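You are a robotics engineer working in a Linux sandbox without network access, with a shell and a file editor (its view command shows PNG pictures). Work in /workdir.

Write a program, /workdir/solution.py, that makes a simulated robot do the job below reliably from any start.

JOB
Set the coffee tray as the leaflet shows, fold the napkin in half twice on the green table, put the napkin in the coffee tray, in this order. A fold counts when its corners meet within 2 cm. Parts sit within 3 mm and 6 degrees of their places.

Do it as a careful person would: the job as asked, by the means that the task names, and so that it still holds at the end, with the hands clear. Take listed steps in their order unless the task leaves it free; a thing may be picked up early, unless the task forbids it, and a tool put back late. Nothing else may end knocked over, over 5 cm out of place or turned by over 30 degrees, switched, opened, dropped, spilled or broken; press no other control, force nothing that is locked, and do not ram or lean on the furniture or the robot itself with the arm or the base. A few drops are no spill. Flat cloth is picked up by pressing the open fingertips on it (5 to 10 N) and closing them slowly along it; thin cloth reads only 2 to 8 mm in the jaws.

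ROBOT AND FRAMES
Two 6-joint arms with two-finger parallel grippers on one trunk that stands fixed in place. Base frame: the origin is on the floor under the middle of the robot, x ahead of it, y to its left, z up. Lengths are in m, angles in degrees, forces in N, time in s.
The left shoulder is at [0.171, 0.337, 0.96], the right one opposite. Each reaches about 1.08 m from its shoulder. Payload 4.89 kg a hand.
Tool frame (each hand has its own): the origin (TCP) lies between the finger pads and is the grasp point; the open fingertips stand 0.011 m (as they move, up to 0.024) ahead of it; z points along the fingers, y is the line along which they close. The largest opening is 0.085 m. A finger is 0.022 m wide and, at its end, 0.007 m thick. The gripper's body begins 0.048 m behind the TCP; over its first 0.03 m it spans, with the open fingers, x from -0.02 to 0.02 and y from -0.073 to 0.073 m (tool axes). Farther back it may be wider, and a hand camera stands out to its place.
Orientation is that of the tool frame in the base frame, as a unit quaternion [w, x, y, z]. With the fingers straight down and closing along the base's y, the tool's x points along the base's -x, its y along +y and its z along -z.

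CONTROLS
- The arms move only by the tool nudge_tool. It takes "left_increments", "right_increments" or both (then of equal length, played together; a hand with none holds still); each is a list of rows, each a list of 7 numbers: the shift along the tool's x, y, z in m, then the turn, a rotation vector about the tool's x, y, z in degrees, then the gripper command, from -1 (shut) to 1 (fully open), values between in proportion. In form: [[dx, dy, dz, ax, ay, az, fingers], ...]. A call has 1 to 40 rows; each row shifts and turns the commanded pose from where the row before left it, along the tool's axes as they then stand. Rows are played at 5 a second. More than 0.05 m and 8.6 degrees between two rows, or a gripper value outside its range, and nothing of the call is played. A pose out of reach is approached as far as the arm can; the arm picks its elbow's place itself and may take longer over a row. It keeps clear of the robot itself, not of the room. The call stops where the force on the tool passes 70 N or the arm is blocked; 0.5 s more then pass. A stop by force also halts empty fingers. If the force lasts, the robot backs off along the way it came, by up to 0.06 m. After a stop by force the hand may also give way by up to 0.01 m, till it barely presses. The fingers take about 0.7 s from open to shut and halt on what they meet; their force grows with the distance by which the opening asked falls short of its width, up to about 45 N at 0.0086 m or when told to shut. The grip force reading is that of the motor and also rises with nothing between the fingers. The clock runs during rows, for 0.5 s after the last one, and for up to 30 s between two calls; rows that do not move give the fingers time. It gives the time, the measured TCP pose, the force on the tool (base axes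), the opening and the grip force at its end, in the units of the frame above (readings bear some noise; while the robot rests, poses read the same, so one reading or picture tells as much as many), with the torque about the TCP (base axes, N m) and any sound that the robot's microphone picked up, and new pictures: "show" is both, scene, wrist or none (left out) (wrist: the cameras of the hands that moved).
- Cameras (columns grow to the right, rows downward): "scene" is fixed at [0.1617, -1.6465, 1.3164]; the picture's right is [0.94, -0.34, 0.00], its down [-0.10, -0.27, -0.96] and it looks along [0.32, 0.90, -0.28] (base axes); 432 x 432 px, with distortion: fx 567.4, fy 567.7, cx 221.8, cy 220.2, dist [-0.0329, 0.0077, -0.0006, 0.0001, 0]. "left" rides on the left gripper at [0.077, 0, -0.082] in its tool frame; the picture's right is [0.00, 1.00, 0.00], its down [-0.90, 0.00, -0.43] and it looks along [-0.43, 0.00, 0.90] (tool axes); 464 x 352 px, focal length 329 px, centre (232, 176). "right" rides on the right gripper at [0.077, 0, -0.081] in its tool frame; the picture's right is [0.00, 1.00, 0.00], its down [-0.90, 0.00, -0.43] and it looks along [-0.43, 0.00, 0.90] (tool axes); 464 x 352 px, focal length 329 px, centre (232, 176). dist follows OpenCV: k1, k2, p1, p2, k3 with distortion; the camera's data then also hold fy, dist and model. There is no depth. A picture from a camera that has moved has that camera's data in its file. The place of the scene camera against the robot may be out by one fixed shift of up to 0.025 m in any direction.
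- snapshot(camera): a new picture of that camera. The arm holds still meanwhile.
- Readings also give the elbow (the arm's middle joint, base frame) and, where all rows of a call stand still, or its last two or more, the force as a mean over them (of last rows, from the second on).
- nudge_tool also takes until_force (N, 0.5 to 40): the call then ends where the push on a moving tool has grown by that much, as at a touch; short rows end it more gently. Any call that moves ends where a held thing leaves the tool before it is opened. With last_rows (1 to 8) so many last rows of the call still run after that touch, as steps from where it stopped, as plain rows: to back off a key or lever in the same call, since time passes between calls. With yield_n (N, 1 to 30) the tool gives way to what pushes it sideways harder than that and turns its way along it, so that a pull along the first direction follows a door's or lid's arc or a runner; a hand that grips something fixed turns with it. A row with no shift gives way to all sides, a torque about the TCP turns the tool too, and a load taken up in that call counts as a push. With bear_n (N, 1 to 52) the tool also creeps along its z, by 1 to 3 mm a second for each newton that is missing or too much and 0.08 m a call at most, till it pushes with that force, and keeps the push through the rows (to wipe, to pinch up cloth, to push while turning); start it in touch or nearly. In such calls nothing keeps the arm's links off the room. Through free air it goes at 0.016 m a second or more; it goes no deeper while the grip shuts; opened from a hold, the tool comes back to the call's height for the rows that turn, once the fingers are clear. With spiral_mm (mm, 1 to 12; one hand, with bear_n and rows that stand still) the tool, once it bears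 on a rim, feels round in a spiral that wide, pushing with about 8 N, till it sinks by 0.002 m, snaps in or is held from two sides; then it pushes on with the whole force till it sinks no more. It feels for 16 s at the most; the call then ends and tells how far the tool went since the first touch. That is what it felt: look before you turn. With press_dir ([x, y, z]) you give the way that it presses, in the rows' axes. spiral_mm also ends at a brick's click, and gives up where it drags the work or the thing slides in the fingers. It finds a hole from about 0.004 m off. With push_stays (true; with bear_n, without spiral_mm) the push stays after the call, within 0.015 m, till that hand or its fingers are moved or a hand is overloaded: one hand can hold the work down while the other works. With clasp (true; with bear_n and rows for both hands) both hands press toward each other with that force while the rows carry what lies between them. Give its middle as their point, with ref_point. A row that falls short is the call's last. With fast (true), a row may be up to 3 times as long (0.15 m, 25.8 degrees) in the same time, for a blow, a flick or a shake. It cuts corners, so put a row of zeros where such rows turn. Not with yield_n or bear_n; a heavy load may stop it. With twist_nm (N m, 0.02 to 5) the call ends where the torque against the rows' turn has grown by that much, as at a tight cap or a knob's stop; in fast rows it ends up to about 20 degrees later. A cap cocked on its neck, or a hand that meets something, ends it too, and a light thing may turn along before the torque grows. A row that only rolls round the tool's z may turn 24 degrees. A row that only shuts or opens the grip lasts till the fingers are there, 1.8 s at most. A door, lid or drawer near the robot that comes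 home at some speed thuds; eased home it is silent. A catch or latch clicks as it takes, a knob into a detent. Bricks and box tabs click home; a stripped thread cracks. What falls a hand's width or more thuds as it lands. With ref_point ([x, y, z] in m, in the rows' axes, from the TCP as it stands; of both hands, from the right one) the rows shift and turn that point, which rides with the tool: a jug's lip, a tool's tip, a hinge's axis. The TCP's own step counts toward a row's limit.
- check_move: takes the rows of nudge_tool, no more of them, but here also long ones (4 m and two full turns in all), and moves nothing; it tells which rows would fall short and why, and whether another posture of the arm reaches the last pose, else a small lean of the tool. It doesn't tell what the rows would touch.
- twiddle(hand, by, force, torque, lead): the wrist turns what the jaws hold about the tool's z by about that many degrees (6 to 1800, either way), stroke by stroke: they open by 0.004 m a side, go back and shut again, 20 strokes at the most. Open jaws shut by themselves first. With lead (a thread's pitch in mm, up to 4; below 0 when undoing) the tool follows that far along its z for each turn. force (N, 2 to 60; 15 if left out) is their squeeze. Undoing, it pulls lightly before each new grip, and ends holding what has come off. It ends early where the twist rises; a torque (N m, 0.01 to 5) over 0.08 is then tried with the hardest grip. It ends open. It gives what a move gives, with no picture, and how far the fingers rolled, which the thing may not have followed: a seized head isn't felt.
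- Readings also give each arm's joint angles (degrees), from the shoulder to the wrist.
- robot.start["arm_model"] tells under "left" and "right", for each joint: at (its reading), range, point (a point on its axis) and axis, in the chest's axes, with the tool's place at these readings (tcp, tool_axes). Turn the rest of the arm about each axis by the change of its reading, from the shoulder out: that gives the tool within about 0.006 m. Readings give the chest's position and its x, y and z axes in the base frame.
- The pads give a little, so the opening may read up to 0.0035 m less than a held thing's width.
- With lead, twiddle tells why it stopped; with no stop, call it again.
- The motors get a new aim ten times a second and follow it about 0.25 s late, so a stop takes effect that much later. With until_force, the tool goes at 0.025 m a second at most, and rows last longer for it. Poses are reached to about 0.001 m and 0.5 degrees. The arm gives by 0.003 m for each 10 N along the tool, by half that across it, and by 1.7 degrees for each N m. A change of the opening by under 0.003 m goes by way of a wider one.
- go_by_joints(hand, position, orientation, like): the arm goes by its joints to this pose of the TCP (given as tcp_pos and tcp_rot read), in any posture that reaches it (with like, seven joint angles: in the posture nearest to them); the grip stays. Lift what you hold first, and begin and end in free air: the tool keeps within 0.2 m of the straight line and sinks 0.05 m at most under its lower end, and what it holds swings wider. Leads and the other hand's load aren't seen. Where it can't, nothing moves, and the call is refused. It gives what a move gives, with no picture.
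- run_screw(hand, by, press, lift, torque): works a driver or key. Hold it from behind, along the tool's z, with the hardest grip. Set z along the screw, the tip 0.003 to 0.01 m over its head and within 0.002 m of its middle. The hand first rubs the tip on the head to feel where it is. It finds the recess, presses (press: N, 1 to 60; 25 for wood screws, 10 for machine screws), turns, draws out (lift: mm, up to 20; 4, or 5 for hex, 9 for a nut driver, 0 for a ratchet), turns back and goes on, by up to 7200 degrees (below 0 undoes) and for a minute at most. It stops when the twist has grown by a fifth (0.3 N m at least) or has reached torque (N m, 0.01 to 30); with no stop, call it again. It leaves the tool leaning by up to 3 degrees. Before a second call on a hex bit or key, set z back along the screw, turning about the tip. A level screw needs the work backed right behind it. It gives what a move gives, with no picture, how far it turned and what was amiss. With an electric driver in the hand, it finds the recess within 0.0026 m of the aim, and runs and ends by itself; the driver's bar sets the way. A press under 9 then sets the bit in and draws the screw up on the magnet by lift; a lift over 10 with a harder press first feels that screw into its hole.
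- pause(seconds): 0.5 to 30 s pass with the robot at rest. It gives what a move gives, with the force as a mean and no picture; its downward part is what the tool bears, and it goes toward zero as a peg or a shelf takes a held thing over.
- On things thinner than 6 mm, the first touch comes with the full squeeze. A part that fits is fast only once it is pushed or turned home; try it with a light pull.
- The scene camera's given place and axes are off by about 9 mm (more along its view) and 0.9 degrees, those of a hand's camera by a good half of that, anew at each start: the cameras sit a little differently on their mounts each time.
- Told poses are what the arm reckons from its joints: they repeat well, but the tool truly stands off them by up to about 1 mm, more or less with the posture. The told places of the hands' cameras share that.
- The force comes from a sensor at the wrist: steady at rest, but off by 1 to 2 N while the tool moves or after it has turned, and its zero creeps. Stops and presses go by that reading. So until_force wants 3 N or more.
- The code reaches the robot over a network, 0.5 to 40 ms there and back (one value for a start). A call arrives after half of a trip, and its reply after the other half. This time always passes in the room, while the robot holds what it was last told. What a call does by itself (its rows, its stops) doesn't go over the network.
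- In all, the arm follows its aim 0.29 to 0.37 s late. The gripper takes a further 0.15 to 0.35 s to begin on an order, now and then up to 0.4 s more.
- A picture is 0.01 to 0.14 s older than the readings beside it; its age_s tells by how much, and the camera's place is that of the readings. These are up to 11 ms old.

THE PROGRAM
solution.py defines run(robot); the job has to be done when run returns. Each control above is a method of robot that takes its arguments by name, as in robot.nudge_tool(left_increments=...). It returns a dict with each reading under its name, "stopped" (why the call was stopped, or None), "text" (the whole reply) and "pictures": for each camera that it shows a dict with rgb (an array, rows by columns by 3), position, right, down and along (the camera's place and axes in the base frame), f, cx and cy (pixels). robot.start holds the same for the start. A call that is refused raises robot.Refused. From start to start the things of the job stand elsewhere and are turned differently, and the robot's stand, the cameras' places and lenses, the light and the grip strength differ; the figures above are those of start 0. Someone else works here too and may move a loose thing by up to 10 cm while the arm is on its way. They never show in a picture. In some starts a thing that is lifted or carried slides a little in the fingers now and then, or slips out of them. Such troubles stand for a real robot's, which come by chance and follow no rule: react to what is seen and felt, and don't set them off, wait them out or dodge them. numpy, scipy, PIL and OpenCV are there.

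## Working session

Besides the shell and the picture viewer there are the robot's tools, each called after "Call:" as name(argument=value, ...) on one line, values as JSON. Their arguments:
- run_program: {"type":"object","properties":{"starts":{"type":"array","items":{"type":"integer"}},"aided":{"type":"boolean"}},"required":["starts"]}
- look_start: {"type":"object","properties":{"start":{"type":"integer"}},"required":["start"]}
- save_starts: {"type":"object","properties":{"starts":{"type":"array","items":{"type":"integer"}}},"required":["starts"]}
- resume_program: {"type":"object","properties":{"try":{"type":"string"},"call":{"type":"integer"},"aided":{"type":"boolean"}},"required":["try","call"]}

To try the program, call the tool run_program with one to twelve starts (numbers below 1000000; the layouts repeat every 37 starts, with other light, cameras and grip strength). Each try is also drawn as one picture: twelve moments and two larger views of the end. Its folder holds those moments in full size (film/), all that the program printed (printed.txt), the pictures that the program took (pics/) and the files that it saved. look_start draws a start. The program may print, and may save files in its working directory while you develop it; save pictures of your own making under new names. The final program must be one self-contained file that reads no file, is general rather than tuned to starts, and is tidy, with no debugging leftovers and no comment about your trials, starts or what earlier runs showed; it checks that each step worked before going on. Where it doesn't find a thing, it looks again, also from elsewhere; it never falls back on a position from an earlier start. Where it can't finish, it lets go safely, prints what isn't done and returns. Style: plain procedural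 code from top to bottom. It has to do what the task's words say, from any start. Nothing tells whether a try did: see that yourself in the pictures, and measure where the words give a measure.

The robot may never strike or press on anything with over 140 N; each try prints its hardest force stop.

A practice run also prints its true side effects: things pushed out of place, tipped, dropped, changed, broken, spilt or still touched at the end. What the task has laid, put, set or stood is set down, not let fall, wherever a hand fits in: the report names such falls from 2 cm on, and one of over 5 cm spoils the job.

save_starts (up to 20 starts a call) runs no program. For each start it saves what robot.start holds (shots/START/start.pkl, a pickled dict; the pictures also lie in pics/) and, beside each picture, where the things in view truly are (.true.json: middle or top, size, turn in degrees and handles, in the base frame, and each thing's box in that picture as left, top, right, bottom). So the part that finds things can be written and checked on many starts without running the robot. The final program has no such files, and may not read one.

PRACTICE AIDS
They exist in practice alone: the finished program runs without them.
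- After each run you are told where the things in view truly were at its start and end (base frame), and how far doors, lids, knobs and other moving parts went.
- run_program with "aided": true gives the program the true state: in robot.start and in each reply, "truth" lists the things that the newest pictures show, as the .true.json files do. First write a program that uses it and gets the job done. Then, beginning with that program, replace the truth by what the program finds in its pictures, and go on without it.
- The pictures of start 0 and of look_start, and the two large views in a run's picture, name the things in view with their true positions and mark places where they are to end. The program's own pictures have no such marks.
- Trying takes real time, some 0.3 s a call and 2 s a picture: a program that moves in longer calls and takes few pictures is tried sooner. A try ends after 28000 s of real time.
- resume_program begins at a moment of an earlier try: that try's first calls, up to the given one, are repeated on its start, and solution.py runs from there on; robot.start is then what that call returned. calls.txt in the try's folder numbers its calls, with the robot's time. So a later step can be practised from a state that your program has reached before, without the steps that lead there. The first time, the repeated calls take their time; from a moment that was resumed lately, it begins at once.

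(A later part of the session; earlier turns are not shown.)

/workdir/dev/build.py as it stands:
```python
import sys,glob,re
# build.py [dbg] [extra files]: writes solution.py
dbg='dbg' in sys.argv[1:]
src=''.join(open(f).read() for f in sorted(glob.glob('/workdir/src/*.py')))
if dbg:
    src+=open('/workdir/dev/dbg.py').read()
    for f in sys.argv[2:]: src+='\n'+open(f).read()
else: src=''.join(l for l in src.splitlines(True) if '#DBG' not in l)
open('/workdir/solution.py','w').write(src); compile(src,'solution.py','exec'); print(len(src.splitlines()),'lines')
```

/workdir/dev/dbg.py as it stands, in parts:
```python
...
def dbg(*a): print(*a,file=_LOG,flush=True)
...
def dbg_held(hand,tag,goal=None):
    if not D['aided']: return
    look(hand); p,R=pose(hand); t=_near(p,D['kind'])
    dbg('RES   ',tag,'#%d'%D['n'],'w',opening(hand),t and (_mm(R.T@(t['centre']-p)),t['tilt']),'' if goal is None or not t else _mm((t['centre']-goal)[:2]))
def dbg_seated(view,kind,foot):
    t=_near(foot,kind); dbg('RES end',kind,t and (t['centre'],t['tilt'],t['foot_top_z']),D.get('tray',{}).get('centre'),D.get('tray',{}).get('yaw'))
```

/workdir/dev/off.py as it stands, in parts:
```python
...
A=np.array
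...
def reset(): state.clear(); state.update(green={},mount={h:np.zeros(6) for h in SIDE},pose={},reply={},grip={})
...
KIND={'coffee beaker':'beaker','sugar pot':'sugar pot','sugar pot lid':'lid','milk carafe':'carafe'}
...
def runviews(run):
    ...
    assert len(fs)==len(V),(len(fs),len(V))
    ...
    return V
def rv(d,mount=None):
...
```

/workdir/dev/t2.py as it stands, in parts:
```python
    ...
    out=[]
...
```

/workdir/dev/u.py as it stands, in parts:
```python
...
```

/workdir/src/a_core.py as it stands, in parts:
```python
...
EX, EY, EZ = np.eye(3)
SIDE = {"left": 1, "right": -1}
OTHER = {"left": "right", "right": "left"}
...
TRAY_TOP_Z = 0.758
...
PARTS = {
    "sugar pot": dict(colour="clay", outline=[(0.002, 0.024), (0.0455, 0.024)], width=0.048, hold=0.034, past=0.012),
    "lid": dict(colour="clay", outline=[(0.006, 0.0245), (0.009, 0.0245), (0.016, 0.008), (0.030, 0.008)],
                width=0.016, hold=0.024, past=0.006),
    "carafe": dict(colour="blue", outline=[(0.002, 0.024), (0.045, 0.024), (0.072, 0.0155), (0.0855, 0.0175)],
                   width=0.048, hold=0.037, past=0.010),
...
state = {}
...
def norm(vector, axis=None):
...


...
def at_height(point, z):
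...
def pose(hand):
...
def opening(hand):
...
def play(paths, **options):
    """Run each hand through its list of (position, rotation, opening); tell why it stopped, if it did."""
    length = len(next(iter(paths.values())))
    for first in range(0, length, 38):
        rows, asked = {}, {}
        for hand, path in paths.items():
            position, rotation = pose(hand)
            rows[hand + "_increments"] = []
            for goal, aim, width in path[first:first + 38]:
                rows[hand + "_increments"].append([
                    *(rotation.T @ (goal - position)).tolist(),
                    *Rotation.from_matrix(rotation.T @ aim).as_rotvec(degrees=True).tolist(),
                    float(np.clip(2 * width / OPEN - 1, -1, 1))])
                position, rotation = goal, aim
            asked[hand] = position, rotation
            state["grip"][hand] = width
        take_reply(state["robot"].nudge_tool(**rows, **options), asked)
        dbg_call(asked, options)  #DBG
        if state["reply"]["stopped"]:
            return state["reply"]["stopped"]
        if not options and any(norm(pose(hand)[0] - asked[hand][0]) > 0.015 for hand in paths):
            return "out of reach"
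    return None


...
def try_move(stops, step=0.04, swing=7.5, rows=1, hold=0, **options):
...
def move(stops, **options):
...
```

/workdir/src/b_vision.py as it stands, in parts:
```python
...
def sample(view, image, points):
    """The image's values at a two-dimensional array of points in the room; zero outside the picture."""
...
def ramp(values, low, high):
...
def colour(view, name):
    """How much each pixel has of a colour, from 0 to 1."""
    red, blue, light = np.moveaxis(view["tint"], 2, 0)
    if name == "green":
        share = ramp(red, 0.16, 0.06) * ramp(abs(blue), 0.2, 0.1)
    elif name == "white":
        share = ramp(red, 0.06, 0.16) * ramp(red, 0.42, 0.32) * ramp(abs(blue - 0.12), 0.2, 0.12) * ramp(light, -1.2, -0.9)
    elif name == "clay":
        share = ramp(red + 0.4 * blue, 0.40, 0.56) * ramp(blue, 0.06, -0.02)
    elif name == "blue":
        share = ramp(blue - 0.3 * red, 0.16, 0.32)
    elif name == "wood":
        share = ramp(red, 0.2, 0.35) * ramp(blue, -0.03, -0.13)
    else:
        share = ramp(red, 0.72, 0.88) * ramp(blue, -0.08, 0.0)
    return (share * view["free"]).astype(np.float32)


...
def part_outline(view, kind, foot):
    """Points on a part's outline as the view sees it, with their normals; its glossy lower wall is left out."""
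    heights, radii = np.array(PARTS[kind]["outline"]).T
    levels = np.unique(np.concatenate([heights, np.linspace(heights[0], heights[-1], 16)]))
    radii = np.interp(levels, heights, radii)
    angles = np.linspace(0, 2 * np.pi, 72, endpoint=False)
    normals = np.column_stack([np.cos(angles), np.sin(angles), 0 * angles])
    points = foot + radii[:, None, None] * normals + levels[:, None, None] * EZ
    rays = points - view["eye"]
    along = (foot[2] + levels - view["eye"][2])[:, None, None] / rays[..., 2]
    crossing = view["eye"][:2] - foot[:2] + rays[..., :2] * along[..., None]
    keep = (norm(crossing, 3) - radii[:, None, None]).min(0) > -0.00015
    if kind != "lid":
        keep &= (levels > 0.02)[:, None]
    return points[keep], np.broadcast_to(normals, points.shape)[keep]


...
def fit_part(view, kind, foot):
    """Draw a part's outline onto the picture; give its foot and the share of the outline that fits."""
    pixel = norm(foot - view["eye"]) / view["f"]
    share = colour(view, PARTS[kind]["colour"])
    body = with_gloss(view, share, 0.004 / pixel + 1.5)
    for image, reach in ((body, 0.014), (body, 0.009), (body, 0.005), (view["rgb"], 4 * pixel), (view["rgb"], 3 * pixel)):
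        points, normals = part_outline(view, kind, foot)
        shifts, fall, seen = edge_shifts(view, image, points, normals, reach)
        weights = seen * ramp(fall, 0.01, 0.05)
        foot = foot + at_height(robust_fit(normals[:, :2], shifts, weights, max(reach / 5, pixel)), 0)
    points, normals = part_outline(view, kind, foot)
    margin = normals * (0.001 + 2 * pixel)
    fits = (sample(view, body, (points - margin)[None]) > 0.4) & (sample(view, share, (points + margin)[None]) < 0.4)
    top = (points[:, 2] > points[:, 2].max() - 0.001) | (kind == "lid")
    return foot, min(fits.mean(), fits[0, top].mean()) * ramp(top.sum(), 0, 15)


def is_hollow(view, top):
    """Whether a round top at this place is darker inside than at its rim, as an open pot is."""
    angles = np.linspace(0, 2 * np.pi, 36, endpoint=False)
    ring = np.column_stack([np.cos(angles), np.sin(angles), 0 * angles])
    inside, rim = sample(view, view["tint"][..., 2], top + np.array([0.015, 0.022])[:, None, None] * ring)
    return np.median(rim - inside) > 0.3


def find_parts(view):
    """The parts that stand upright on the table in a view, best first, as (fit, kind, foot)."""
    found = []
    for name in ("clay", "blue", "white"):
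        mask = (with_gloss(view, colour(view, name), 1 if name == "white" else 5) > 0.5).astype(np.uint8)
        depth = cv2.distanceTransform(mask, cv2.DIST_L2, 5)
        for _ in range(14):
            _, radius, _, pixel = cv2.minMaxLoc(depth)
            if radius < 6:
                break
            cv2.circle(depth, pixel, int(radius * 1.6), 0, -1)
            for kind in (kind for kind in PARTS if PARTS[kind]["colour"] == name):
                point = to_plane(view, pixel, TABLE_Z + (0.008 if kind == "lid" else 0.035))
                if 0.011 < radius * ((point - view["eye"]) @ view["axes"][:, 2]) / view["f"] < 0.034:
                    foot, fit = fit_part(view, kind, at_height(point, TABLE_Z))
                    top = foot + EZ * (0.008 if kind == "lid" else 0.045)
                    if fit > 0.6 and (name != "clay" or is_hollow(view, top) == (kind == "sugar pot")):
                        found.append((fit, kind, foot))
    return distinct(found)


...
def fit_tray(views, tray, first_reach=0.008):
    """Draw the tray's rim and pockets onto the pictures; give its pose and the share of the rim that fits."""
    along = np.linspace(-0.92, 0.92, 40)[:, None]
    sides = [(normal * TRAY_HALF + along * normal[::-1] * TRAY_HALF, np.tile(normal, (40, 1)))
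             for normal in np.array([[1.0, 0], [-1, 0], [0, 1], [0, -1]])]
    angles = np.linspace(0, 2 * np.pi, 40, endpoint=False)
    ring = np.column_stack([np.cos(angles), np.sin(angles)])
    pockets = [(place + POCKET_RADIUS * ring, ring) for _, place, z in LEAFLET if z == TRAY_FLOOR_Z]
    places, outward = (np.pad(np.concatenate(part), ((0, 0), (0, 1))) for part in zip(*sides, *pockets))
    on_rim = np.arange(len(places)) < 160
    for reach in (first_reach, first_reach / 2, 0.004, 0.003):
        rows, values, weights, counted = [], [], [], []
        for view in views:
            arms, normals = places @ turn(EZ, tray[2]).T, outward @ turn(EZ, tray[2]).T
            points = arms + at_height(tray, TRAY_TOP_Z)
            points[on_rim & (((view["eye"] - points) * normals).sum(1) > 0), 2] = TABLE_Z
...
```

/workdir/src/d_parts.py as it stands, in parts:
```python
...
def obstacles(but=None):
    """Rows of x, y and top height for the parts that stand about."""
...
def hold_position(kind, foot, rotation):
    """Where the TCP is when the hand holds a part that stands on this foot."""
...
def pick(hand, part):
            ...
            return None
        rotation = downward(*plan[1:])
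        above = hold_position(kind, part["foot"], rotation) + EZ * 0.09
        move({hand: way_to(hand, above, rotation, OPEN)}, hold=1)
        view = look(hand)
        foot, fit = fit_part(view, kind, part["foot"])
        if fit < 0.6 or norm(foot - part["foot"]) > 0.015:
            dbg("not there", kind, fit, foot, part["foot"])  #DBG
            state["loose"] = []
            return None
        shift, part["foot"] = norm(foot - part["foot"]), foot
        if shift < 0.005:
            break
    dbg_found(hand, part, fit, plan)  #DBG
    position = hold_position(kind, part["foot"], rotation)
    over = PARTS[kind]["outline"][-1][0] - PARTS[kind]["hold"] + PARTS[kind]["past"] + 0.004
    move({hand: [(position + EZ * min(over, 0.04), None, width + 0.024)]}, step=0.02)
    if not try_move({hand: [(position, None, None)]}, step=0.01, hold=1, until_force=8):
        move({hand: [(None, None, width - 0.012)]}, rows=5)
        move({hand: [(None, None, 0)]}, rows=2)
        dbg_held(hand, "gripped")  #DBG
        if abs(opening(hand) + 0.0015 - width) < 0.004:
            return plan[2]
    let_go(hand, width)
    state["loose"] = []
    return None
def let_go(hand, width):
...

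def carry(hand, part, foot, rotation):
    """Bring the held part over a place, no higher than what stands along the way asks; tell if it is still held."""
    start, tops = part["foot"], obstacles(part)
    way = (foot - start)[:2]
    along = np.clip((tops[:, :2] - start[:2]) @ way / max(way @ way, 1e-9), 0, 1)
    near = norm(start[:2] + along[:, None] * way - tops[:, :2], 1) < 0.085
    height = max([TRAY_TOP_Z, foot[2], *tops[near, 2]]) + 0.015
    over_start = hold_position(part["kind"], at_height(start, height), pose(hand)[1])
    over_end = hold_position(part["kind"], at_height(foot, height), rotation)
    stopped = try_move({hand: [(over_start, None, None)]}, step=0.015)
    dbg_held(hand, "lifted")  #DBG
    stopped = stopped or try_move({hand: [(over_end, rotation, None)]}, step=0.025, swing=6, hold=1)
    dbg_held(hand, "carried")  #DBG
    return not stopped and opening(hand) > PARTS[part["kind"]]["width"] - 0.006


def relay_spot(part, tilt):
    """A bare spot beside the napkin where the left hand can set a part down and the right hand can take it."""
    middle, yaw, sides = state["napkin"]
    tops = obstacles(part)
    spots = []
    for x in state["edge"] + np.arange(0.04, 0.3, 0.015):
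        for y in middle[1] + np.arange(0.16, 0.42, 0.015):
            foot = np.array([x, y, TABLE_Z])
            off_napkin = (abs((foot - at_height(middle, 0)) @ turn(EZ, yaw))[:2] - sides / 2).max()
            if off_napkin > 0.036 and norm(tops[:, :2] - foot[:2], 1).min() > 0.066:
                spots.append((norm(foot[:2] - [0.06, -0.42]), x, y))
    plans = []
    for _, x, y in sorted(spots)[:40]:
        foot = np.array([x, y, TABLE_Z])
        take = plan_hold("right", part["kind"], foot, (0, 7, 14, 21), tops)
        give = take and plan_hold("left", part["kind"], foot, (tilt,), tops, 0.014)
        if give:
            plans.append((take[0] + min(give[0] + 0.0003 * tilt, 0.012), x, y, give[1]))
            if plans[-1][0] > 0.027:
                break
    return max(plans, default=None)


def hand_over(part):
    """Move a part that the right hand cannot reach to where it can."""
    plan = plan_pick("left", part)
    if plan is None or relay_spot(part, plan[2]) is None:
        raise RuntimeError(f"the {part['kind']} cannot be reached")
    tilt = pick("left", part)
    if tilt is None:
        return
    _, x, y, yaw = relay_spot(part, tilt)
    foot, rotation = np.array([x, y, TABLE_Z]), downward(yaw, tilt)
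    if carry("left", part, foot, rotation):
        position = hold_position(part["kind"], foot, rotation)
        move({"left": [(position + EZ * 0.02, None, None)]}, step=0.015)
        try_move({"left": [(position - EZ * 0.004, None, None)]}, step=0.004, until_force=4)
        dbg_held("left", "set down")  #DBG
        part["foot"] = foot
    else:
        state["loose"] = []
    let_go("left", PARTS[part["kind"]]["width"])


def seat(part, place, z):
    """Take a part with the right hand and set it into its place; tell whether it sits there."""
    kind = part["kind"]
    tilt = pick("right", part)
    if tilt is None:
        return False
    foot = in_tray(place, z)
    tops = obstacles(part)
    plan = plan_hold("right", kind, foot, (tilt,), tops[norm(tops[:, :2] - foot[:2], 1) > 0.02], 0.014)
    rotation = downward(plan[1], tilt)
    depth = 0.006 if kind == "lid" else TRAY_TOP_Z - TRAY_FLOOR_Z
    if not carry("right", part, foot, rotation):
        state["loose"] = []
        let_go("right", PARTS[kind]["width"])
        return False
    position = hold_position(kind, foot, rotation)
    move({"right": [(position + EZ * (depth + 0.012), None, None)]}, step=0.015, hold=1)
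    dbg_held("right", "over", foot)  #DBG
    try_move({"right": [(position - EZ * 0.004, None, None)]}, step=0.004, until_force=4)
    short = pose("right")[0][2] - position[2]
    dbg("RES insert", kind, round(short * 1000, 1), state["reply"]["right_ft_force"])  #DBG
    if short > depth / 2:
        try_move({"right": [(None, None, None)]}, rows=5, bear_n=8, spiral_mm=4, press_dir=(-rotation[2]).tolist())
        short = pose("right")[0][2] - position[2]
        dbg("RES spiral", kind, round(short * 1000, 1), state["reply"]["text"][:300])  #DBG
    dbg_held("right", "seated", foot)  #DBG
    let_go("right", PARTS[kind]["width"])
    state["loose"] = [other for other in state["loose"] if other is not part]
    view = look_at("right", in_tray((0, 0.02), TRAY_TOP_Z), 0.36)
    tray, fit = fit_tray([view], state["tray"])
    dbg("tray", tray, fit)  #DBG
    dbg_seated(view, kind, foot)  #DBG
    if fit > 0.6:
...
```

View /workdir/dev/m.png

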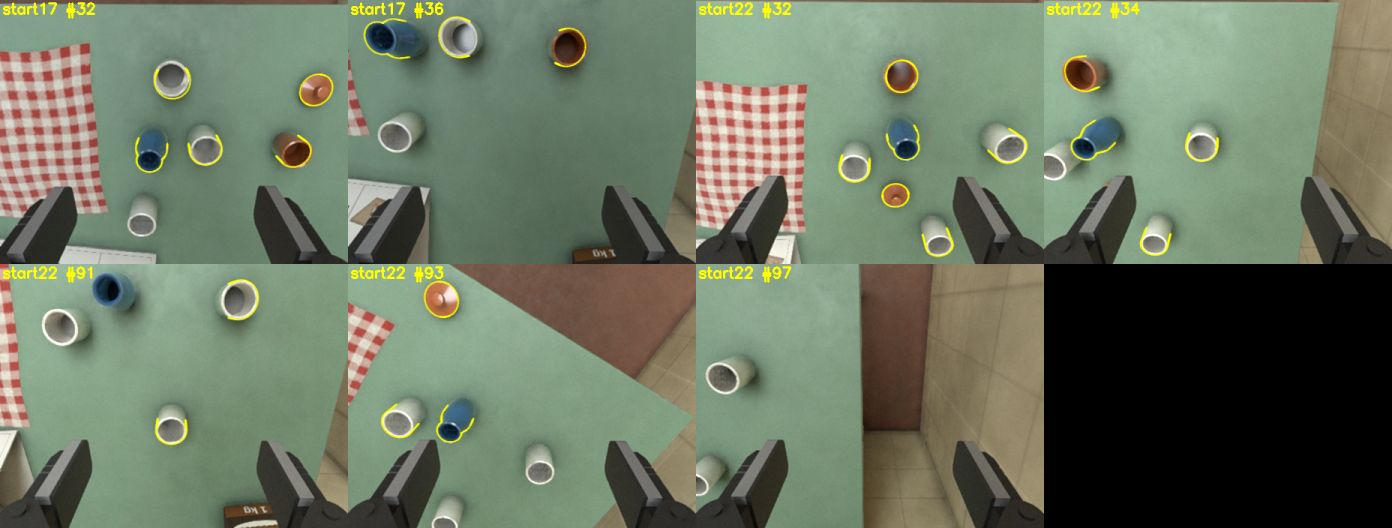

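```bash
cd /workdir; python - <<'E'
s=open('src/b_vision.py').read()
s=s.replace(' * ramp(light, -1.2, -0.9)',' * ramp(light, -2.0, -1.6)')
s=s.replace('''    for image, reach in ((body, 0.014), (body, 0.009), (body, 0.005), (view["rgb"], 4 * pixel), (view["rgb"], 3 * pixel)):
''','''    passes = [(body, 0.014), (body, 0.009), (body, 0.006), (body, 0.004)]
    for image, reach in passes + [(view["rgb"], 0.002)] * (2 if pixel < 0.0008 else 0):
''')
s=s.replace('return np.median(rim - inside) > 0.3','return np.percentile(rim - inside, 70) > 0.3')
open('src/b_vision.py','w').write(s)
E
python dev/t10.py 021
cat > dev/t11.py <<'E'
exec(open('/workdir/dev/off.py').read())
R={'lid':[],'sugar pot':[]}
for run in sum([sorted(glob.glob('runs/%s_*'%a)) for a in sys.argv[1:]],[]):
    reset()
    for n,d in runviews(run).items():
        if not d['mount'].any() or d['width']<.08 or not d['truth']: continue
        T=[(KIND[t['name']],A(t['centre'])) for t in d['truth'] if t['name'] in KIND and t['foot_top_z'][0]<.743 and KIND[t['name']] in R]
        if not T: continue
        v=rv(d)
        for k,c in T:
            top=at_height(c,.74+(.008 if k=='lid' else .045))
            an=np.linspace(0,6.283,36); ring=np.c_[np.cos(an),np.sin(an),0*an]
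            P=top+A([.011,.014,.017,.022,.045])[:,None,None]*ring
            if sample(v,v['free'],P[:4]).min()<.5: continue
            L=sample(v,v['tint'][...,2],P)
            R[k].append([np.percentile(L[:3],25),np.percentile(L[:3],25)-np.median(L[4]),np.percentile(L[3]-L[1],70),np.percentile(sample(v,v['tint'][...,1],P)[:3],25)])
for k,r in R.items(): print(k,len(r)); print(np.percentile(r,[0,5,50,95,100],axis=0).round(2))
E
python dev/t11.py 021
```

```text
runs/021_start22 34 ['miss beaker']
runs/021_start22 93 ['false lid 0.82']
57 2 {'beaker': (array([ 0.7, -0.1]), array([0.7, 0.9])), 'sugar pot': (array([1.3, 0.8]), array([1.4, 1.6])), 'lid': (array([1.5, 1.6]), array([1.4, 1.9])), 'carafe': (array([ 0.7, -0.5]), array([0.8, 1.5]))}
lid 14
[[-0.5  -0.57  0.04 -0.35]
 [-0.5  -0.54  0.05 -0.35]
 [-0.45 -0.42  0.07 -0.33]
 [-0.36 -0.37  0.11 -0.3 ]
 [-0.35 -0.37  0.13 -0.27]]
sugar pot 12
[[-1.76 -1.76  0.63 -0.76]
 [-1.61 -1.64  0.8  -0.76]
 [-1.37 -1.32  1.   -0.67]
 [-1.09 -1.07  1.19 -0.49]
 [-0.97 -0.95  1.32 -0.37]]
```

```bash
cd /workdir; python - <<'E'
s=open('src/b_vision.py').read()
a=s.index('def is_hollow'); b=s.index('def find_parts')
s=s[:a]+'''def is_hollow(view, top):
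    """Whether a round clay top at this place is dark inside, as the open pot is and the lid is not."""
    inside = top + np.array([0.011, 0.014, 0.017])[:, None, None] * RING
    return np.percentile(sample(view, view["tint"][..., 2], inside), 25) < -0.75


'''+s[b:]
s=s.replace('''    angles = np.linspace(0, 2 * np.pi, 72, endpoint=False)
    normals = np.column_stack([np.cos(angles), np.sin(angles), 0 * angles])
    points = foot + radii[:, None, None] * normals +''','''    points = foot + radii[:, None, None] * RING +''').replace('np.broadcast_to(normals, points.shape)','np.broadcast_to(RING, points.shape)')
s=s.replace('''    angles = np.linspace(0, 2 * np.pi, 40, endpoint=False)
    ring = np.column_stack([np.cos(angles), np.sin(angles)])
''','''    ring = RING[::2, :2]
''')
open('src/b_vision.py','w').write(s)
s=open('src/a_core.py').read()
s=s.replace('SIDE = {','RING = np.array([(np.cos(angle), np.sin(angle), 0) for angle in np.radians(np.arange(0, 360, 5))])\nSIDE = {',1)
open('src/a_core.py','w').write(s)
s=open('src/d_parts.py').read()
s=s.replace('''    over = PARTS[kind]["outline"][-1][0] - PARTS[kind]["hold"] + PARTS[kind]["past"] + 0.004
    move({hand: [(position + EZ * min(over, 0.04), None, width + 0.024)]}, step=0.02)
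    if not try_move({hand: [(position, None, None)]}, step=0.01, hold=1, until_force=8):''','''    move({hand: [(position + EZ * 0.07, None, width + 0.024)]}, step=0.02)
    if not try_move({hand: [(position, None, None)]}, step=0.01, hold=1, until_force=8):''')
a=s.index('def carry'); b=s.index('def relay_spot')
s=s[:a]+'''def set_down(hand, kind, foot, rotation):
    """Lower the held part until it stands on the table, and let go."""
    position = hold_position(kind, foot, rotation)
    try_move({hand: [(position - EZ * 0.004, None, None)]}, step=0.005, until_force=4)
    dbg_held(hand, "set down")  #DBG
    let_go(hand, PARTS[kind]["width"])


def carry(hand, part, foot, rotation):
    """Bring the held part over a place, no higher than what stands along the way asks.

    Tell whether it arrived as it was taken. A part that has slid in the fingers is put back.
    """
    kind, start, taken, tops = part["kind"], part["foot"], pose(hand)[1], obstacles(part)
    way = (foot - start)[:2]
    along = np.clip((tops[:, :2] - start[:2]) @ way / max(way @ way, 1e-9), 0, 1)
    near = norm(start[:2] + along[:, None] * way - tops[:, :2], 1) < 0.085
    height = max([TRAY_TOP_Z, foot[2], *tops[near, 2]]) + 0.035
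    over_start = hold_position(kind, at_height(start, height), taken)
    over_end = hold_position(kind, at_height(foot, height), rotation)
    for goal, aim, step in ((over_start, taken, 0.015), (over_end, rotation, 0.03)):
        stopped = try_move({hand: [(goal, aim, None)]}, step=step, swing=6, hold=1)
        slid = dbg_held(hand, "carried")  #DBG
        if opening(hand) < PARTS[kind]["width"] - 0.008:
            dbg("RES LOST", kind, stopped)  #DBG
            state["loose"] = []
            let_go(hand, PARTS[kind]["width"])
            return False
        if stopped or slid:
            dbg("RES SLID", kind, stopped)  #DBG
            try_move({hand: [(over_start, taken, None)]}, step=0.03, swing=6)
            set_down(hand, kind, start, taken)
            return False
    return True


'''+s[b:]
a=s.index('    if carry("left"'); b=s.index('def seat')
s=s[:a]+'''    if carry("left", part, foot, rotation):
        set_down("left", part["kind"], foot, rotation)
        part["foot"] = foot


'''+s[b:]
s=s.replace('''        state["loose"] = []
        let_go("right", PARTS[kind]["width"])
        return False
    position = hold_position(kind, foot, rotation)
    move({"right": [(position + EZ * (depth + 0.012), None, None)]}, step=0.015, hold=1)
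    dbg_held("right", "over", foot)  #DBG
    try_move({"right": [(position - EZ * 0.004, None, None)]}, step=0.004, until_force=4)
''','''        return False
    position = hold_position(kind, foot, rotation)
    try_move({"right": [(position - EZ * 0.004, None, None)]}, step=0.005, until_force=4)
''')
s=s.replace('''    if short > depth / 2:
''','''    if 0.002 < short < depth - 0.002:
        try_move({"right": [(position - EZ * 0.005, None, None)]}, step=0.002, until_force=12)
        short = pose("right")[0][2] - position[2]
        dbg("RES push", kind, round(short * 1000, 1), state["reply"]["right_ft_force"])  #DBG
    if short > 0.003:
''').replace('state["reply"]["text"][:300]','state["reply"]["stopped"]')
open('src/d_parts.py','w').write(s)
s=open('dev/dbg.py').read()
s=s.replace('''def dbg_seated''','''    if not t: return True
    rel=R.T@(t['centre']-p)
    if tag=='gripped': D['rel']=rel
    return norm(rel-D['rel'])>.004 or t['tilt']>3
def dbg_seated''')
open('dev/dbg.py','w').write(s)
E
python dev/t10.py 021; python dev/build.py dbg
```

```text
runs/021_start22 34 ['miss beaker']
runs/021_start22 93 ['false lid 0.82']
57 2 {'beaker': (array([ 0.7, -0.1]), array([0.7, 0.9])), 'sugar pot': (array([1.3, 0.8]), array([1.4, 1.6])), 'lid': (array([1.5, 1.6]), array([1.4, 1.9])), 'carafe': (array([ 0.7, -0.5]), array([0.8, 1.5]))}
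883 lines
```

Call:
run_program(starts=[3,11,13,22,1,2,4,6,7,8,9,10], aided=true)

```text
start 3: the program ran to its end; ended at 422 s after 249 calls; force stops 0; side effects: none; picture: runs/022_start3/film.png
truly, at the start (base frame, m): coffee beaker middle [0.668, 0.148, 0.768], turned -173.0 degrees; coffee beaker middle [0.815, 0.132, 0.768], turned 20.0 degrees; coffee beaker middle [0.705, 0.28, 0.768], turned 98.0 degrees; sugar pot middle [0.884, 0.322, 0.763], turned -67.0 degrees; sugar pot lid middle [0.781, 0.395, 0.755], turned 24.0 degrees; milk carafe middle [0.936, 0.145, 0.783], turned -100.0 degrees; napkin middle [0.822, -0.111, 0.74], its own corners [[0.656, 0.036, 0.741], [0.675, -0.266, 0.741], [0.978, -0.253, 0.741], [0.959, 0.049, 0.741]], 100% lying open; green table top [0.935, -0.12, 0.74], turned -90.0 degrees; coffee tray top [0.791, -0.461, 0.746], turned -90.0 degrees; coffee tray middle [0.76, -0.43, 0.749], turned -90.0 degrees
truly, at the end (base frame, m): coffee beaker middle [0.653, -0.339, 0.774], turned 152.0 degrees; coffee beaker middle [0.654, -0.434, 0.774], turned -16.0 degrees; coffee beaker middle [0.658, -0.529, 0.774], turned 50.0 degrees; sugar pot middle [0.832, -0.324, 0.769], turned -133.0 degrees; sugar pot lid middle [0.832, -0.324, 0.8], turned -40.0 degrees; milk carafe middle [0.741, -0.324, 0.789], turned -148.0 degrees; napkin middle [0.822, -0.111, 0.74], its own corners [[0.656, 0.036, 0.741], [0.675, -0.266, 0.741], [0.978, -0.253, 0.741], [0.959, 0.049, 0.741]], 100% lying open; green table top [0.935, -0.12, 0.74], turned -90.0 degrees; coffee tray top [0.79, -0.463, 0.746], turned -89.0 degrees; coffee tray middle [0.758, -0.432, 0.749], turned -89.0 degrees

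start 11: the program ran to its end; ended at 357 s after 200 calls; force stops 0; side effects: none; picture: runs/022_start11/film.png
truly, at the start (base frame, m): coffee beaker middle [0.64, 0.257, 0.768], turned 98.0 degrees; coffee beaker middle [0.613, 0.377, 0.768], turned 143.0 degrees; coffee beaker middle [0.704, 0.511, 0.768], turned -69.0 degrees; sugar pot middle [0.798, 0.389, 0.763], turned -154.0 degrees; sugar pot lid middle [0.809, 0.523, 0.755], turned -113.0 degrees; milk carafe middle [0.743, 0.266, 0.783], turned 41.0 degrees; napkin middle [0.746, 0.03, 0.74], its own corners [[0.585, 0.182, 0.741], [0.594, -0.12, 0.741], [0.897, -0.116, 0.741], [0.888, 0.186, 0.741]], 100% lying open; green table top [0.935, 0.03, 0.74], turned -90.0 degrees; coffee tray top [0.791, -0.311, 0.746], turned -90.0 degrees; coffee tray middle [0.76, -0.28, 0.749], turned -90.0 degrees
truly, at the end (base frame, m): coffee beaker middle [0.654, -0.188, 0.774], turned 70.0 degrees; coffee beaker middle [0.653, -0.283, 0.774], turned 100.0 degrees; coffee beaker middle [0.652, -0.377, 0.774], turned -141.0 degrees; sugar pot middle [0.831, -0.175, 0.769], turned 57.0 degrees; sugar pot lid middle [0.831, -0.176, 0.8], turned -133.0 degrees; milk carafe middle [0.742, -0.176, 0.789], turned 13.0 degrees; napkin middle [0.746, 0.03, 0.74], its own corners [[0.585, 0.182, 0.741], [0.594, -0.12, 0.741], [0.897, -0.116, 0.741], [0.888, 0.186, 0.741]], 100% lying open; green table top [0.935, 0.03, 0.74], turned -90.0 degrees; coffee tray top [0.787, -0.314, 0.746], turned -90.0 degrees; coffee tray middle [0.756, -0.283, 0.749], turned -90.0 degrees

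start 13: the program ran to its end; ended at 607 s after 390 calls; force stops 0; side effects: none; picture: runs/022_start13/film.png
truly, at the start (base frame, m): coffee beaker middle [0.805, 0.554, 0.768], turned 17.0 degrees; coffee beaker middle [0.903, 0.3, 0.768], turned 43.0 degrees; coffee beaker middle [0.845, 0.413, 0.768], turned -146.0 degrees; sugar pot middle [0.923, 0.576, 0.763], turned -163.0 degrees; sugar pot lid middle [0.763, 0.245, 0.755], turned 52.0 degrees; milk carafe middle [0.99, 0.397, 0.783], turned -138.0 degrees; napkin middle [0.919, 0.057, 0.74], its own corners [[0.767, 0.219, 0.741], [0.758, -0.083, 0.741], [1.061, -0.098, 0.741], [1.071, 0.204, 0.741]], 100% lying open; green table top [1.035, 0.03, 0.74], turned -90.0 degrees; coffee tray top [0.891, -0.311, 0.746], turned -90.0 degrees; coffee tray middle [0.86, -0.28, 0.749], turned -90.0 degrees
truly, at the end (base frame, m): coffee beaker middle [0.758, 0.445, 0.764], turned 16.0 degrees; coffee beaker middle [0.751, -0.181, 0.774], turned 4.0 degrees; coffee beaker middle [0.843, 0.348, 0.764], turned 177.0 degrees; sugar pot middle [0.929, -0.166, 0.769], turned 154.0 degrees; sugar pot lid middle [0.929, -0.166, 0.8], turned 26.0 degrees; milk carafe middle [0.839, -0.167, 0.789], turned -179.0 degrees; napkin middle [0.919, 0.057, 0.74], its own corners [[0.767, 0.219, 0.741], [0.758, -0.083, 0.741], [1.061, -0.098, 0.741], [1.071, 0.204, 0.741]], 100% lying open; green table top [1.035, 0.03, 0.74], turned -90.0 degrees; coffee tray top [0.887, -0.306, 0.746], turned -89.0 degrees
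Not done: the beaker could not be set in its place

start 22: the program ran to its end; ended at 410 s after 235 calls; force stops 0; side effects: none; picture: runs/022_start22/film.png
truly, at the start (base frame, m): coffee beaker middle [0.818, 0.241, 0.768], turned -110.0 degrees; coffee beaker middle [0.974, 0.391, 0.768], turned 144.0 degrees; coffee beaker middle [0.782, 0.48, 0.768], turned 55.0 degrees; sugar pot middle [0.676, 0.307, 0.763], turned 29.0 degrees; sugar pot lid middle [0.899, 0.313, 0.755], turned -98.0 degrees; milk carafe middle [0.772, 0.316, 0.783], turned -103.0 degrees; napkin middle [0.84, -0.005, 0.74], its own corners [[0.695, 0.163, 0.741], [0.673, -0.139, 0.741], [0.976, -0.166, 0.741], [0.997, 0.135, 0.741]], 100% lying open; green table top [0.935, -0.02, 0.74], turned -90.0 degrees; coffee tray top [0.791, -0.361, 0.746], turned -90.0 degrees; coffee tray middle [0.76, -0.33, 0.749], turned -90.0 degrees
truly, at the end (base frame, m): coffee beaker middle [0.656, -0.235, 0.774], turned -148.0 degrees; coffee beaker middle [0.651, -0.423, 0.774], turned 75.0 degrees; coffee beaker middle [0.653, -0.329, 0.774], turned 0.0 degrees; sugar pot middle [0.834, -0.226, 0.769], turned -5.0 degrees; sugar pot lid middle [0.833, -0.226, 0.8], turned -129.0 degrees; milk carafe middle [0.744, -0.224, 0.789], turned -155.0 degrees; napkin middle [0.84, -0.005, 0.74], its own corners [[0.695, 0.163, 0.741], [0.673, -0.139, 0.741], [0.976, -0.166, 0.741], [0.997, 0.135, 0.741]], 100% lying open; green table top [0.935, -0.02, 0.74], turned -90.0 degrees; coffee tray top [0.786, -0.364, 0.746], turned -91.0 degrees; coffee tray middle [0.756, -0.332, 0.749], turned -91.0 degrees

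start 1: the program ran to its end; ended at 306 s after 185 calls; force stops 0; side effects: none; picture: runs/022_start1/film.png
truly, at the start (base frame, m): coffee beaker middle [0.755, 0.154, 0.768], turned 100.0 degrees; coffee beaker middle [0.786, 0.396, 0.768], turned 22.0 degrees; coffee beaker middle [0.958, 0.271, 0.768], turned 120.0 degrees; sugar pot middle [0.664, 0.311, 0.763], turned -179.0 degrees; sugar pot lid middle [0.866, 0.147, 0.755], turned -71.0 degrees; milk carafe middle [0.793, 0.236, 0.783], turned 94.0 degrees; napkin middle [0.825, -0.057, 0.74], its own corners [[0.655, 0.085, 0.741], [0.682, -0.216, 0.741], [0.985, -0.194, 0.741], [0.958, 0.107, 0.741]], 100% lying open; green table top [0.985, -0.07, 0.74], turned -90.0 degrees; coffee tray top [0.841, -0.411, 0.746], turned -90.0 degrees; coffee tray middle [0.81, -0.38, 0.749], turned -90.0 degrees
truly, at the end (base frame, m): coffee beaker middle [0.706, -0.284, 0.774], turned 73.0 degrees; coffee beaker middle [0.704, -0.378, 0.774], turned -42.0 degrees; coffee beaker middle [0.706, -0.473, 0.777], turned 58.0 degrees; sugar pot middle [0.884, -0.273, 0.769], turned 141.0 degrees; sugar pot lid middle [0.883, -0.273, 0.8], turned -96.0 degrees; milk carafe middle [0.794, -0.272, 0.789], turned 64.0 degrees; napkin middle [0.825, -0.057, 0.74], its own corners [[0.655, 0.085, 0.741], [0.682, -0.216, 0.741], [0.985, -0.194, 0.741], [0.958, 0.107, 0.741]], 100% lying open; green table top [0.985, -0.07, 0.74], turned -90.0 degrees; coffee tray top [0.839, -0.412, 0.746], turned -91.0 degrees; coffee tray middle [0.808, -0.38, 0.749], turned -91.0 degrees

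start 2: the program ran to its end; ended at 400 s after 239 calls; force stops 0; side effects: none; picture: runs/022_start2/film.png
truly, at the start (base frame, m): coffee beaker middle [0.773, 0.38, 0.768], turned 50.0 degrees; coffee beaker middle [0.731, 0.297, 0.768], turned 147.0 degrees; coffee beaker middle [0.885, 0.443, 0.768], turned -74.0 degrees; sugar pot middle [0.983, 0.382, 0.763], turned -176.0 degrees; sugar pot lid middle [0.85, 0.247, 0.755], turned 75.0 degrees; milk carafe middle [0.776, 0.462, 0.783], turned -116.0 degrees; napkin middle [0.806, 0.041, 0.74], its own corners [[0.644, 0.192, 0.741], [0.655, -0.11, 0.741], [0.958, -0.105, 0.741], [0.947, 0.198, 0.741]], 100% lying open; green table top [0.985, 0.03, 0.74], turned -90.0 degrees; coffee tray top [0.841, -0.311, 0.746], turned -90.0 degrees; coffee tray middle [0.81, -0.28, 0.749], turned -90.0 degrees
truly, at the end (base frame, m): coffee beaker middle [0.706, -0.284, 0.774], turned 8.0 degrees; coffee beaker middle [0.706, -0.189, 0.774], turned 120.0 degrees; coffee beaker middle [0.707, -0.379, 0.774], turned -134.0 degrees; sugar pot middle [0.885, -0.176, 0.769], turned 139.0 degrees; sugar pot lid middle [0.885, -0.177, 0.8], turned 37.0 degrees; milk carafe middle [0.795, -0.176, 0.789], turned 154.0 degrees; napkin middle [0.806, 0.041, 0.74], its own corners [[0.644, 0.192, 0.741], [0.655, -0.11, 0.741], [0.958, -0.105, 0.741], [0.947, 0.198, 0.741]], 100% lying open; green table top [0.985, 0.03, 0.74], turned -90.0 degrees; coffee tray top [0.841, -0.314, 0.746], turned -90.0 degrees; coffee tray middle [0.81, -0.283, 0.749], turned -90.0 degrees

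start 4: the program ran to its end; ended at 406 s after 221 calls; force stops 0; side effects: none; picture: runs/022_start4/film.png
truly, at the start (base frame, m): coffee beaker middle [0.879, 0.397, 0.768], turned 55.0 degrees; coffee beaker middle [0.665, 0.362, 0.768], turned -83.0 degrees; coffee beaker middle [0.697, 0.251, 0.768], turned -93.0 degrees; sugar pot middle [0.786, 0.253, 0.763], turned 154.0 degrees; sugar pot lid middle [0.724, 0.571, 0.755], turned 120.0 degrees; milk carafe middle [0.725, 0.436, 0.783], turned -12.0 degrees; napkin middle [0.768, 0.038, 0.74], its own corners [[0.599, 0.182, 0.741], [0.624, -0.12, 0.741], [0.927, -0.1, 0.741], [0.902, 0.201, 0.741]], 100% lying open; coffee tray top [0.791, -0.311, 0.746], turned -90.0 degrees; coffee tray middle [0.76, -0.28, 0.749], turned -90.0 degrees
truly, at the end (base frame, m): coffee beaker middle [0.652, -0.368, 0.774], turned -10.0 degrees; coffee beaker middle [0.655, -0.274, 0.774], turned -122.0 degrees; coffee beaker middle [0.656, -0.178, 0.774], turned -117.0 degrees; sugar pot middle [0.834, -0.169, 0.769], turned 127.0 degrees; sugar pot lid middle [0.833, -0.169, 0.8], turned 55.0 degrees; milk carafe middle [0.745, -0.168, 0.789], turned -57.0 degrees; napkin middle [0.768, 0.038, 0.74], its own corners [[0.599, 0.182, 0.741], [0.624, -0.12, 0.741], [0.927, -0.1, 0.741], [0.902, 0.201, 0.741]], 100% lying open; green table top [0.935, 0.03, 0.74], turned -90.0 degrees; coffee tray top [0.788, -0.307, 0.746], turned -91.0 degrees; coffee tray middle [0.757, -0.276, 0.749], turned -91.0 degrees

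start 6: the program ran to its end; ended at 430 s after 236 calls; force stops 0; side effects: none; picture: runs/022_start6/film.png
truly, at the start (base frame, m): coffee beaker middle [0.766, 0.453, 0.768], turned -93.0 degrees; coffee beaker middle [0.768, 0.21, 0.768], turned 80.0 degrees; coffee beaker middle [0.66, 0.215, 0.768], turned -172.0 degrees; sugar pot middle [0.944, 0.26, 0.763], turned -73.0 degrees; sugar pot lid middle [0.642, 0.415, 0.755], turned 172.0 degrees; milk carafe middle [0.821, 0.334, 0.783], turned 144.0 degrees; napkin middle [0.758, -0.018, 0.74], its own corners [[0.598, 0.136, 0.741], [0.604, -0.167, 0.741], [0.908, -0.166, 0.741], [0.902, 0.137, 0.741]], 100% lying open; green table top [0.935, -0.02, 0.74], turned -90.0 degrees; coffee tray top [0.791, -0.361, 0.746], turned -90.0 degrees; coffee tray middle [0.76, -0.33, 0.749], turned -90.0 degrees
truly, at the end (base frame, m): coffee beaker middle [0.652, -0.42, 0.774], turned -165.0 degrees; coffee beaker middle [0.651, -0.325, 0.774], turned 48.0 degrees; coffee beaker middle [0.652, -0.23, 0.774], turned 158.0 degrees; sugar pot middle [0.83, -0.217, 0.769], turned -106.0 degrees; sugar pot lid middle [0.83, -0.217, 0.8], turned 91.0 degrees; milk carafe middle [0.741, -0.217, 0.789], turned 61.0 degrees; napkin middle [0.758, -0.018, 0.74], its own corners [[0.598, 0.136, 0.741], [0.604, -0.167, 0.741], [0.908, -0.166, 0.741], [0.902, 0.137, 0.741]], 100% lying open; green table top [0.935, -0.02, 0.74], turned -90.0 degrees; coffee tray top [0.785, -0.356, 0.746], turned -90.0 degrees; coffee tray middle [0.755, -0.325, 0.749], turned -90.0 degrees

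start 7: the program ran to its end; ended at 452 s after 245 calls; force stops 0; side effects: none; picture: runs/022_start7/film.png
truly, at the start (base frame, m): coffee beaker middle [0.703, 0.231, 0.768], turned 29.0 degrees; coffee beaker middle [1.019, 0.412, 0.768], turned -39.0 degrees; coffee beaker middle [0.695, 0.351, 0.768], turned 103.0 degrees; sugar pot middle [0.831, 0.214, 0.763], turned -68.0 degrees; sugar pot lid middle [0.888, 0.351, 0.755], turned -104.0 degrees; milk carafe middle [0.804, 0.468, 0.783], turned 114.0 degrees; napkin middle [0.837, -0.018, 0.74], its own corners [[0.677, 0.135, 0.741], [0.684, -0.167, 0.741], [0.988, -0.165, 0.741], [0.98, 0.137, 0.741]], 100% lying open; green table top [0.985, -0.02, 0.74], turned -90.0 degrees; coffee tray top [0.841, -0.361, 0.746], turned -90.0 degrees; coffee tray middle [0.81, -0.33, 0.749], turned -90.0 degrees
truly, at the end (base frame, m): coffee beaker middle [0.706, -0.228, 0.774], turned 0.0 degrees; coffee beaker middle [0.706, -0.418, 0.774], turned -105.0 degrees; coffee beaker middle [0.707, -0.324, 0.774], turned 60.0 degrees; sugar pot middle [0.884, -0.218, 0.769], turned -58.0 degrees; sugar pot lid middle [0.885, -0.218, 0.8], turned -114.0 degrees; milk carafe middle [0.794, -0.216, 0.789], turned 109.0 degrees; napkin middle [0.837, -0.018, 0.74], its own corners [[0.677, 0.135, 0.741], [0.684, -0.167, 0.741], [0.988, -0.165, 0.741], [0.98, 0.137, 0.741]], 100% lying open; green table top [0.985, -0.02, 0.74], turned -90.0 degrees; coffee tray top [0.84, -0.355, 0.746], turned -90.0 degrees; coffee tray middle [0.809, -0.324, 0.749], turned -90.0 degrees

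start 8: the program ran to its end; ended at 418 s after 243 calls; force stops 0; side effects: none; picture: runs/022_start8/film.png
truly, at the start (base frame, m): coffee beaker middle [0.812, 0.334, 0.768], turned -34.0 degrees; coffee beaker middle [0.683, 0.328, 0.768], turned -173.0 degrees; coffee beaker middle [0.693, 0.544, 0.768], turned -128.0 degrees; sugar pot middle [0.693, 0.249, 0.763], turned -133.0 degrees; sugar pot lid middle [0.818, 0.474, 0.755], turned -40.0 degrees; milk carafe middle [0.743, 0.424, 0.783], turned -176.0 degrees; napkin middle [0.827, 0.038, 0.74], its own corners [[0.671, 0.195, 0.741], [0.67, -0.107, 0.741], [0.974, -0.113, 0.741], [0.974, 0.189, 0.741]], 100% lying open; green table top [0.985, 0.03, 0.74], turned -90.0 degrees; coffee tray top [0.841, -0.311, 0.746], turned -90.0 degrees; coffee tray middle [0.81, -0.28, 0.749], turned -90.0 degrees
truly, at the end (base frame, m): coffee beaker middle [0.698, -0.278, 0.774], turned -82.0 degrees; coffee beaker middle [0.702, -0.183, 0.774], turned 155.0 degrees; coffee beaker middle [0.696, -0.373, 0.774], turned 165.0 degrees; sugar pot middle [0.88, -0.175, 0.769], turned -172.0 degrees; sugar pot lid middle [0.88, -0.175, 0.8], turned -78.0 degrees; milk carafe middle [0.79, -0.172, 0.789], turned 93.0 degrees; napkin middle [0.827, 0.038, 0.74], its own corners [[0.671, 0.195, 0.741], [0.67, -0.107, 0.741], [0.974, -0.113, 0.741], [0.974, 0.189, 0.741]], 100% lying open; green table top [0.985, 0.03, 0.74], turned -90.0 degrees; coffee tray top [0.832, -0.313, 0.746], turned -92.0 degrees; coffee tray middle [0.802, -0.281, 0.749], turned -92.0 degrees

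start 9: the program ran to its end; ended at 340 s after 206 calls; force stops 0; side effects: none; picture: runs/022_start9/film.png
truly, at the start (base frame, m): coffee beaker middle [0.642, 0.37, 0.768], turned -168.0 degrees; coffee beaker middle [0.714, 0.285, 0.768], turned 173.0 degrees; coffee beaker middle [0.733, 0.206, 0.768], turned 114.0 degrees; sugar pot middle [0.854, 0.248, 0.763], turned 171.0 degrees; sugar pot lid middle [0.765, 0.455, 0.755], turned 45.0 degrees; milk carafe middle [0.869, 0.414, 0.783], turned -48.0 degrees; napkin middle [0.786, 0.004, 0.74], its own corners [[0.622, 0.154, 0.741], [0.636, -0.148, 0.741], [0.94, -0.14, 0.741], [0.926, 0.162, 0.741]], 100% lying open; green table top [0.935, -0.02, 0.74], turned -90.0 degrees; coffee tray top [0.791, -0.361, 0.746], turned -90.0 degrees; coffee tray middle [0.76, -0.33, 0.749], turned -90.0 degrees
truly, at the end (base frame, m): coffee beaker middle [0.658, -0.424, 0.774], turned 138.0 degrees; coffee beaker middle [0.657, -0.329, 0.774], turned 135.0 degrees; coffee beaker middle [0.657, -0.235, 0.774], turned 68.0 degrees; sugar pot middle [0.835, -0.221, 0.769], turned 129.0 degrees; sugar pot lid middle [0.834, -0.222, 0.8], turned -14.0 degrees; milk carafe middle [0.746, -0.222, 0.789], turned -101.0 degrees; napkin middle [0.786, 0.004, 0.74], its own corners [[0.622, 0.154, 0.741], [0.636, -0.148, 0.741], [0.94, -0.14, 0.741], [0.926, 0.162, 0.741]], 100% lying open; coffee tray top [0.791, -0.361, 0.746], turned -90.0 degrees; coffee tray middle [0.76, -0.33, 0.749], turned -90.0 degrees

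start 10: the program ran to its end; ended at 354 s after 213 calls; force stops 0; side effects: none; picture: runs/022_start10/film.png
truly, at the start (base frame, m): coffee beaker middle [0.794, 0.397, 0.768], turned -26.0 degrees; coffee beaker middle [0.707, 0.195, 0.768], turned 102.0 degrees; coffee beaker middle [0.714, 0.356, 0.768], turned -74.0 degrees; sugar pot middle [0.628, 0.272, 0.763], turned -112.0 degrees; sugar pot lid middle [0.703, 0.098, 0.755], turned -138.0 degrees; milk carafe middle [0.875, 0.174, 0.783], turned -170.0 degrees; napkin middle [0.786, -0.096, 0.74], its own corners [[0.622, 0.054, 0.741], [0.636, -0.248, 0.741], [0.94, -0.24, 0.741], [0.926, 0.062, 0.741]], 100% lying open; green table top [0.935, -0.12, 0.74], turned -90.0 degrees; coffee tray top [0.791, -0.461, 0.746], turned -90.0 degrees; coffee tray middle [0.76, -0.43, 0.749], turned -90.0 degrees
truly, at the end (base frame, m): coffee beaker middle [0.656, -0.523, 0.774], turned -97.0 degrees; coffee beaker middle [0.656, -0.333, 0.774], turned 67.0 degrees; coffee beaker middle [0.655, -0.428, 0.774], turned -143.0 degrees; sugar pot middle [0.833, -0.32, 0.769], turned -142.0 degrees; sugar pot lid middle [0.833, -0.32, 0.8], turned -170.0 degrees; milk carafe middle [0.743, -0.321, 0.789], turned 142.0 degrees; napkin middle [0.786, -0.096, 0.74], its own corners [[0.622, 0.054, 0.741], [0.636, -0.248, 0.741], [0.94, -0.24, 0.741], [0.926, 0.062, 0.741]], 100% lying open; green table top [0.935, -0.12, 0.74], turned -90.0 degrees; coffee tray top [0.79, -0.46, 0.746], turned -90.0 degrees; coffee tray middle [0.759, -0.429, 0.749], turned -90.0 degrees
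```

```bash
cd /workdir; for d in runs/022_*; do echo "== $d"; grep -E 'RES (insert|push|spiral|ERR)|not there' $d/log.txt | awk '{ if ($2=="insert") printf " | %s %s", substr($3,1,1), ($3=="sugar"?$5:$4); else if ($2=="push"||$2=="spiral") printf " %s %s",$2,($3=="sugar"?$5:$4); else printf " [%s]", substr($0,1,70)} END {print ""}'; grep -E 'RES (SLID|LOST)' -B4 $d/log.txt | grep RES | cut -c1-150; done
```

```text
== runs/022_start1
 | s 0.1 | l -0.7 | c 0.3 | b 7.6 push 7.1 spiral 1.1 | b 2.5 push 2.5 | b 6.2 push 2.3
== runs/022_start10
 | s -0.0 | l -1.6 | c 0.3 | b 0.3 | b -0.3 | b -0.5
== runs/022_start11
 | s 6.4 push 1.3 | l -1.0 | c 6.4 push 3.1 spiral -1.2 | b 0.2 | b 7.5 push 5.5 spiral 0.2 | b -0.7
== runs/022_start13
 | s 6.7 push 3.1 spiral -0.7 | l 5.8 spiral -2.9 | c 0.3 | b 2.3 push 2.3 [not there beaker 0.0 [0.8053 0.5527 0.74  ] [0.8057 0.5519 0.74  ]] [not there beaker 0.3958333333333333 [0.7452 0.4443 0.74  ] [0.7594 0.4] [not there beaker 0.4375 [0.7465 0.4448 0.74  ] [0.7591 0.4411 0.74  ]] [not there beaker 0.4375 [0.7463 0.4447 0.74  ] [0.7591 0.4407 0.74  ]] [not there beaker 0.4583333333333333 [0.7466 0.4447 0.74  ] [0.7589 0.4] [not there beaker 0.375 [0.7454 0.4441 0.74  ] [0.7594 0.4411 0.74  ]] [not there beaker 0.375 [0.7454 0.4442 0.74  ] [0.7588 0.4414 0.74  ]] [not there beaker 0.3958333333333333 [0.7453 0.4443 0.74  ] [0.7591 0.4] [RES ERR the beaker could not be set in its place]
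RES    carried #43 w 0.0 ([0.4, 1.2, 82.9], 0) 
RES LOST sugar pot stopped in row 7 (left hand): the held thing left the tool; the commanded pose is now the measured one
RES    carried #195 w 0.0 ([3.9, -62.6, 73.2], 90) 
RES LOST beaker stopped in row 5 (left hand): the held thing left the tool; the commanded pose is now the measured one
RES    carried #247 w 0.0 ([-22.6, 56.2, 73.6], 90) 
RES LOST beaker stopped in row 8 (left hand): the held thing left the tool; the commanded pose is now the measured one
== runs/022_start2
 | s -0.4 | l -1.6 | c 0.9 | b 6.5 push 6.4 spiral -0.3 [not there beaker 0.0 [0.7728 0.3818 0.74  ] [0.7737 0.3817 0.74  ]] | b 0.2 | b -0.0
== runs/022_start22
 | s 0.1 | l -0.9 | c -0.0 | b 5.5 push 5.5 spiral 5.5 | b -0.1 | b -0.3
== runs/022_start3
 | s -0.5 | l -1.4 | c 6.4 push 6.4 spiral -0.5 | b 6.6 push 6.2 spiral -0.4 | b 7.3 push 7.2 spiral 0.7 | b 0.2
RES    carried #43 w 0.0 ([0.4, 4.7, 105.4], 0) 
RES LOST sugar pot stopped in row 7 (left hand): the held thing left the tool; the commanded pose is now the measured one
RES    carried #188 w 0.0464 ([2.0, 0.2, 19.0], 0) 
RES    carried #190 w 0.0464 ([2.3, 0.6, 24.6], 1) 
RES SLID beaker None
RES    gripped #203 w 0.0464 ([0.5, 0.5, 17.1], 0) 
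RES    carried #205 w 0.0464 ([1.6, 0.8, 23.0], 0) 
RES SLID beaker None
== runs/022_start4
 | s 0.0 | l -0.9 | c 7.3 push 6.0 spiral -0.2 | b 0.9 | b 6.3 push 6.1 spiral 0.5 | b 12.5 spiral 5.1
RES    carried #156 w 0.0465 ([4.2, -1.5, 18.3], 0) 
RES    carried #158 w 0.0465 ([6.7, -0.7, 22.5], 2) 
RES SLID beaker None
== runs/022_start6
 | s 7.6 push 7.2 spiral 1.0 | l 5.2 spiral -0.4 | c 7.7 push 5.2 spiral -0.5 | b -0.3 | b 0.4 | b 6.5 push 5.8 spiral 0.7
== runs/022_start7
 | s 7.2 push 5.8 spiral 0.6 | l 5.6 spiral -0.9 [not there carafe 0.43157894736842106 [0.6566 0.1609 0.74  ] [0.6659 0.] | c 8.3 push 0.0 | b 12.5 spiral 0.7 | b 6.9 push 6.9 spiral 0.3 | b 7.2 push 7.2 spiral 0.6
== runs/022_start8
 | s 6.9 push 0.2 | l 4.4 spiral -2.7 | c 7.3 push 5.9 spiral -0.7 | b 0.3 | b 8.1 push 5.9 spiral -2.6 | b 7.0 push -1.2
RES    carried #66 w 0.0177 ([2.0, -0.4, 26.4], 3) 
RES    carried #68 w 0.0177 ([2.0, -0.5, 26.4], 4) 
RES SLID lid None
== runs/022_start9
 | s -0.3 | l 3.2 push -1.8 | c 6.8 push 5.3 spiral -1.9 | b -0.2 | b -0.3 | b 0.8
```

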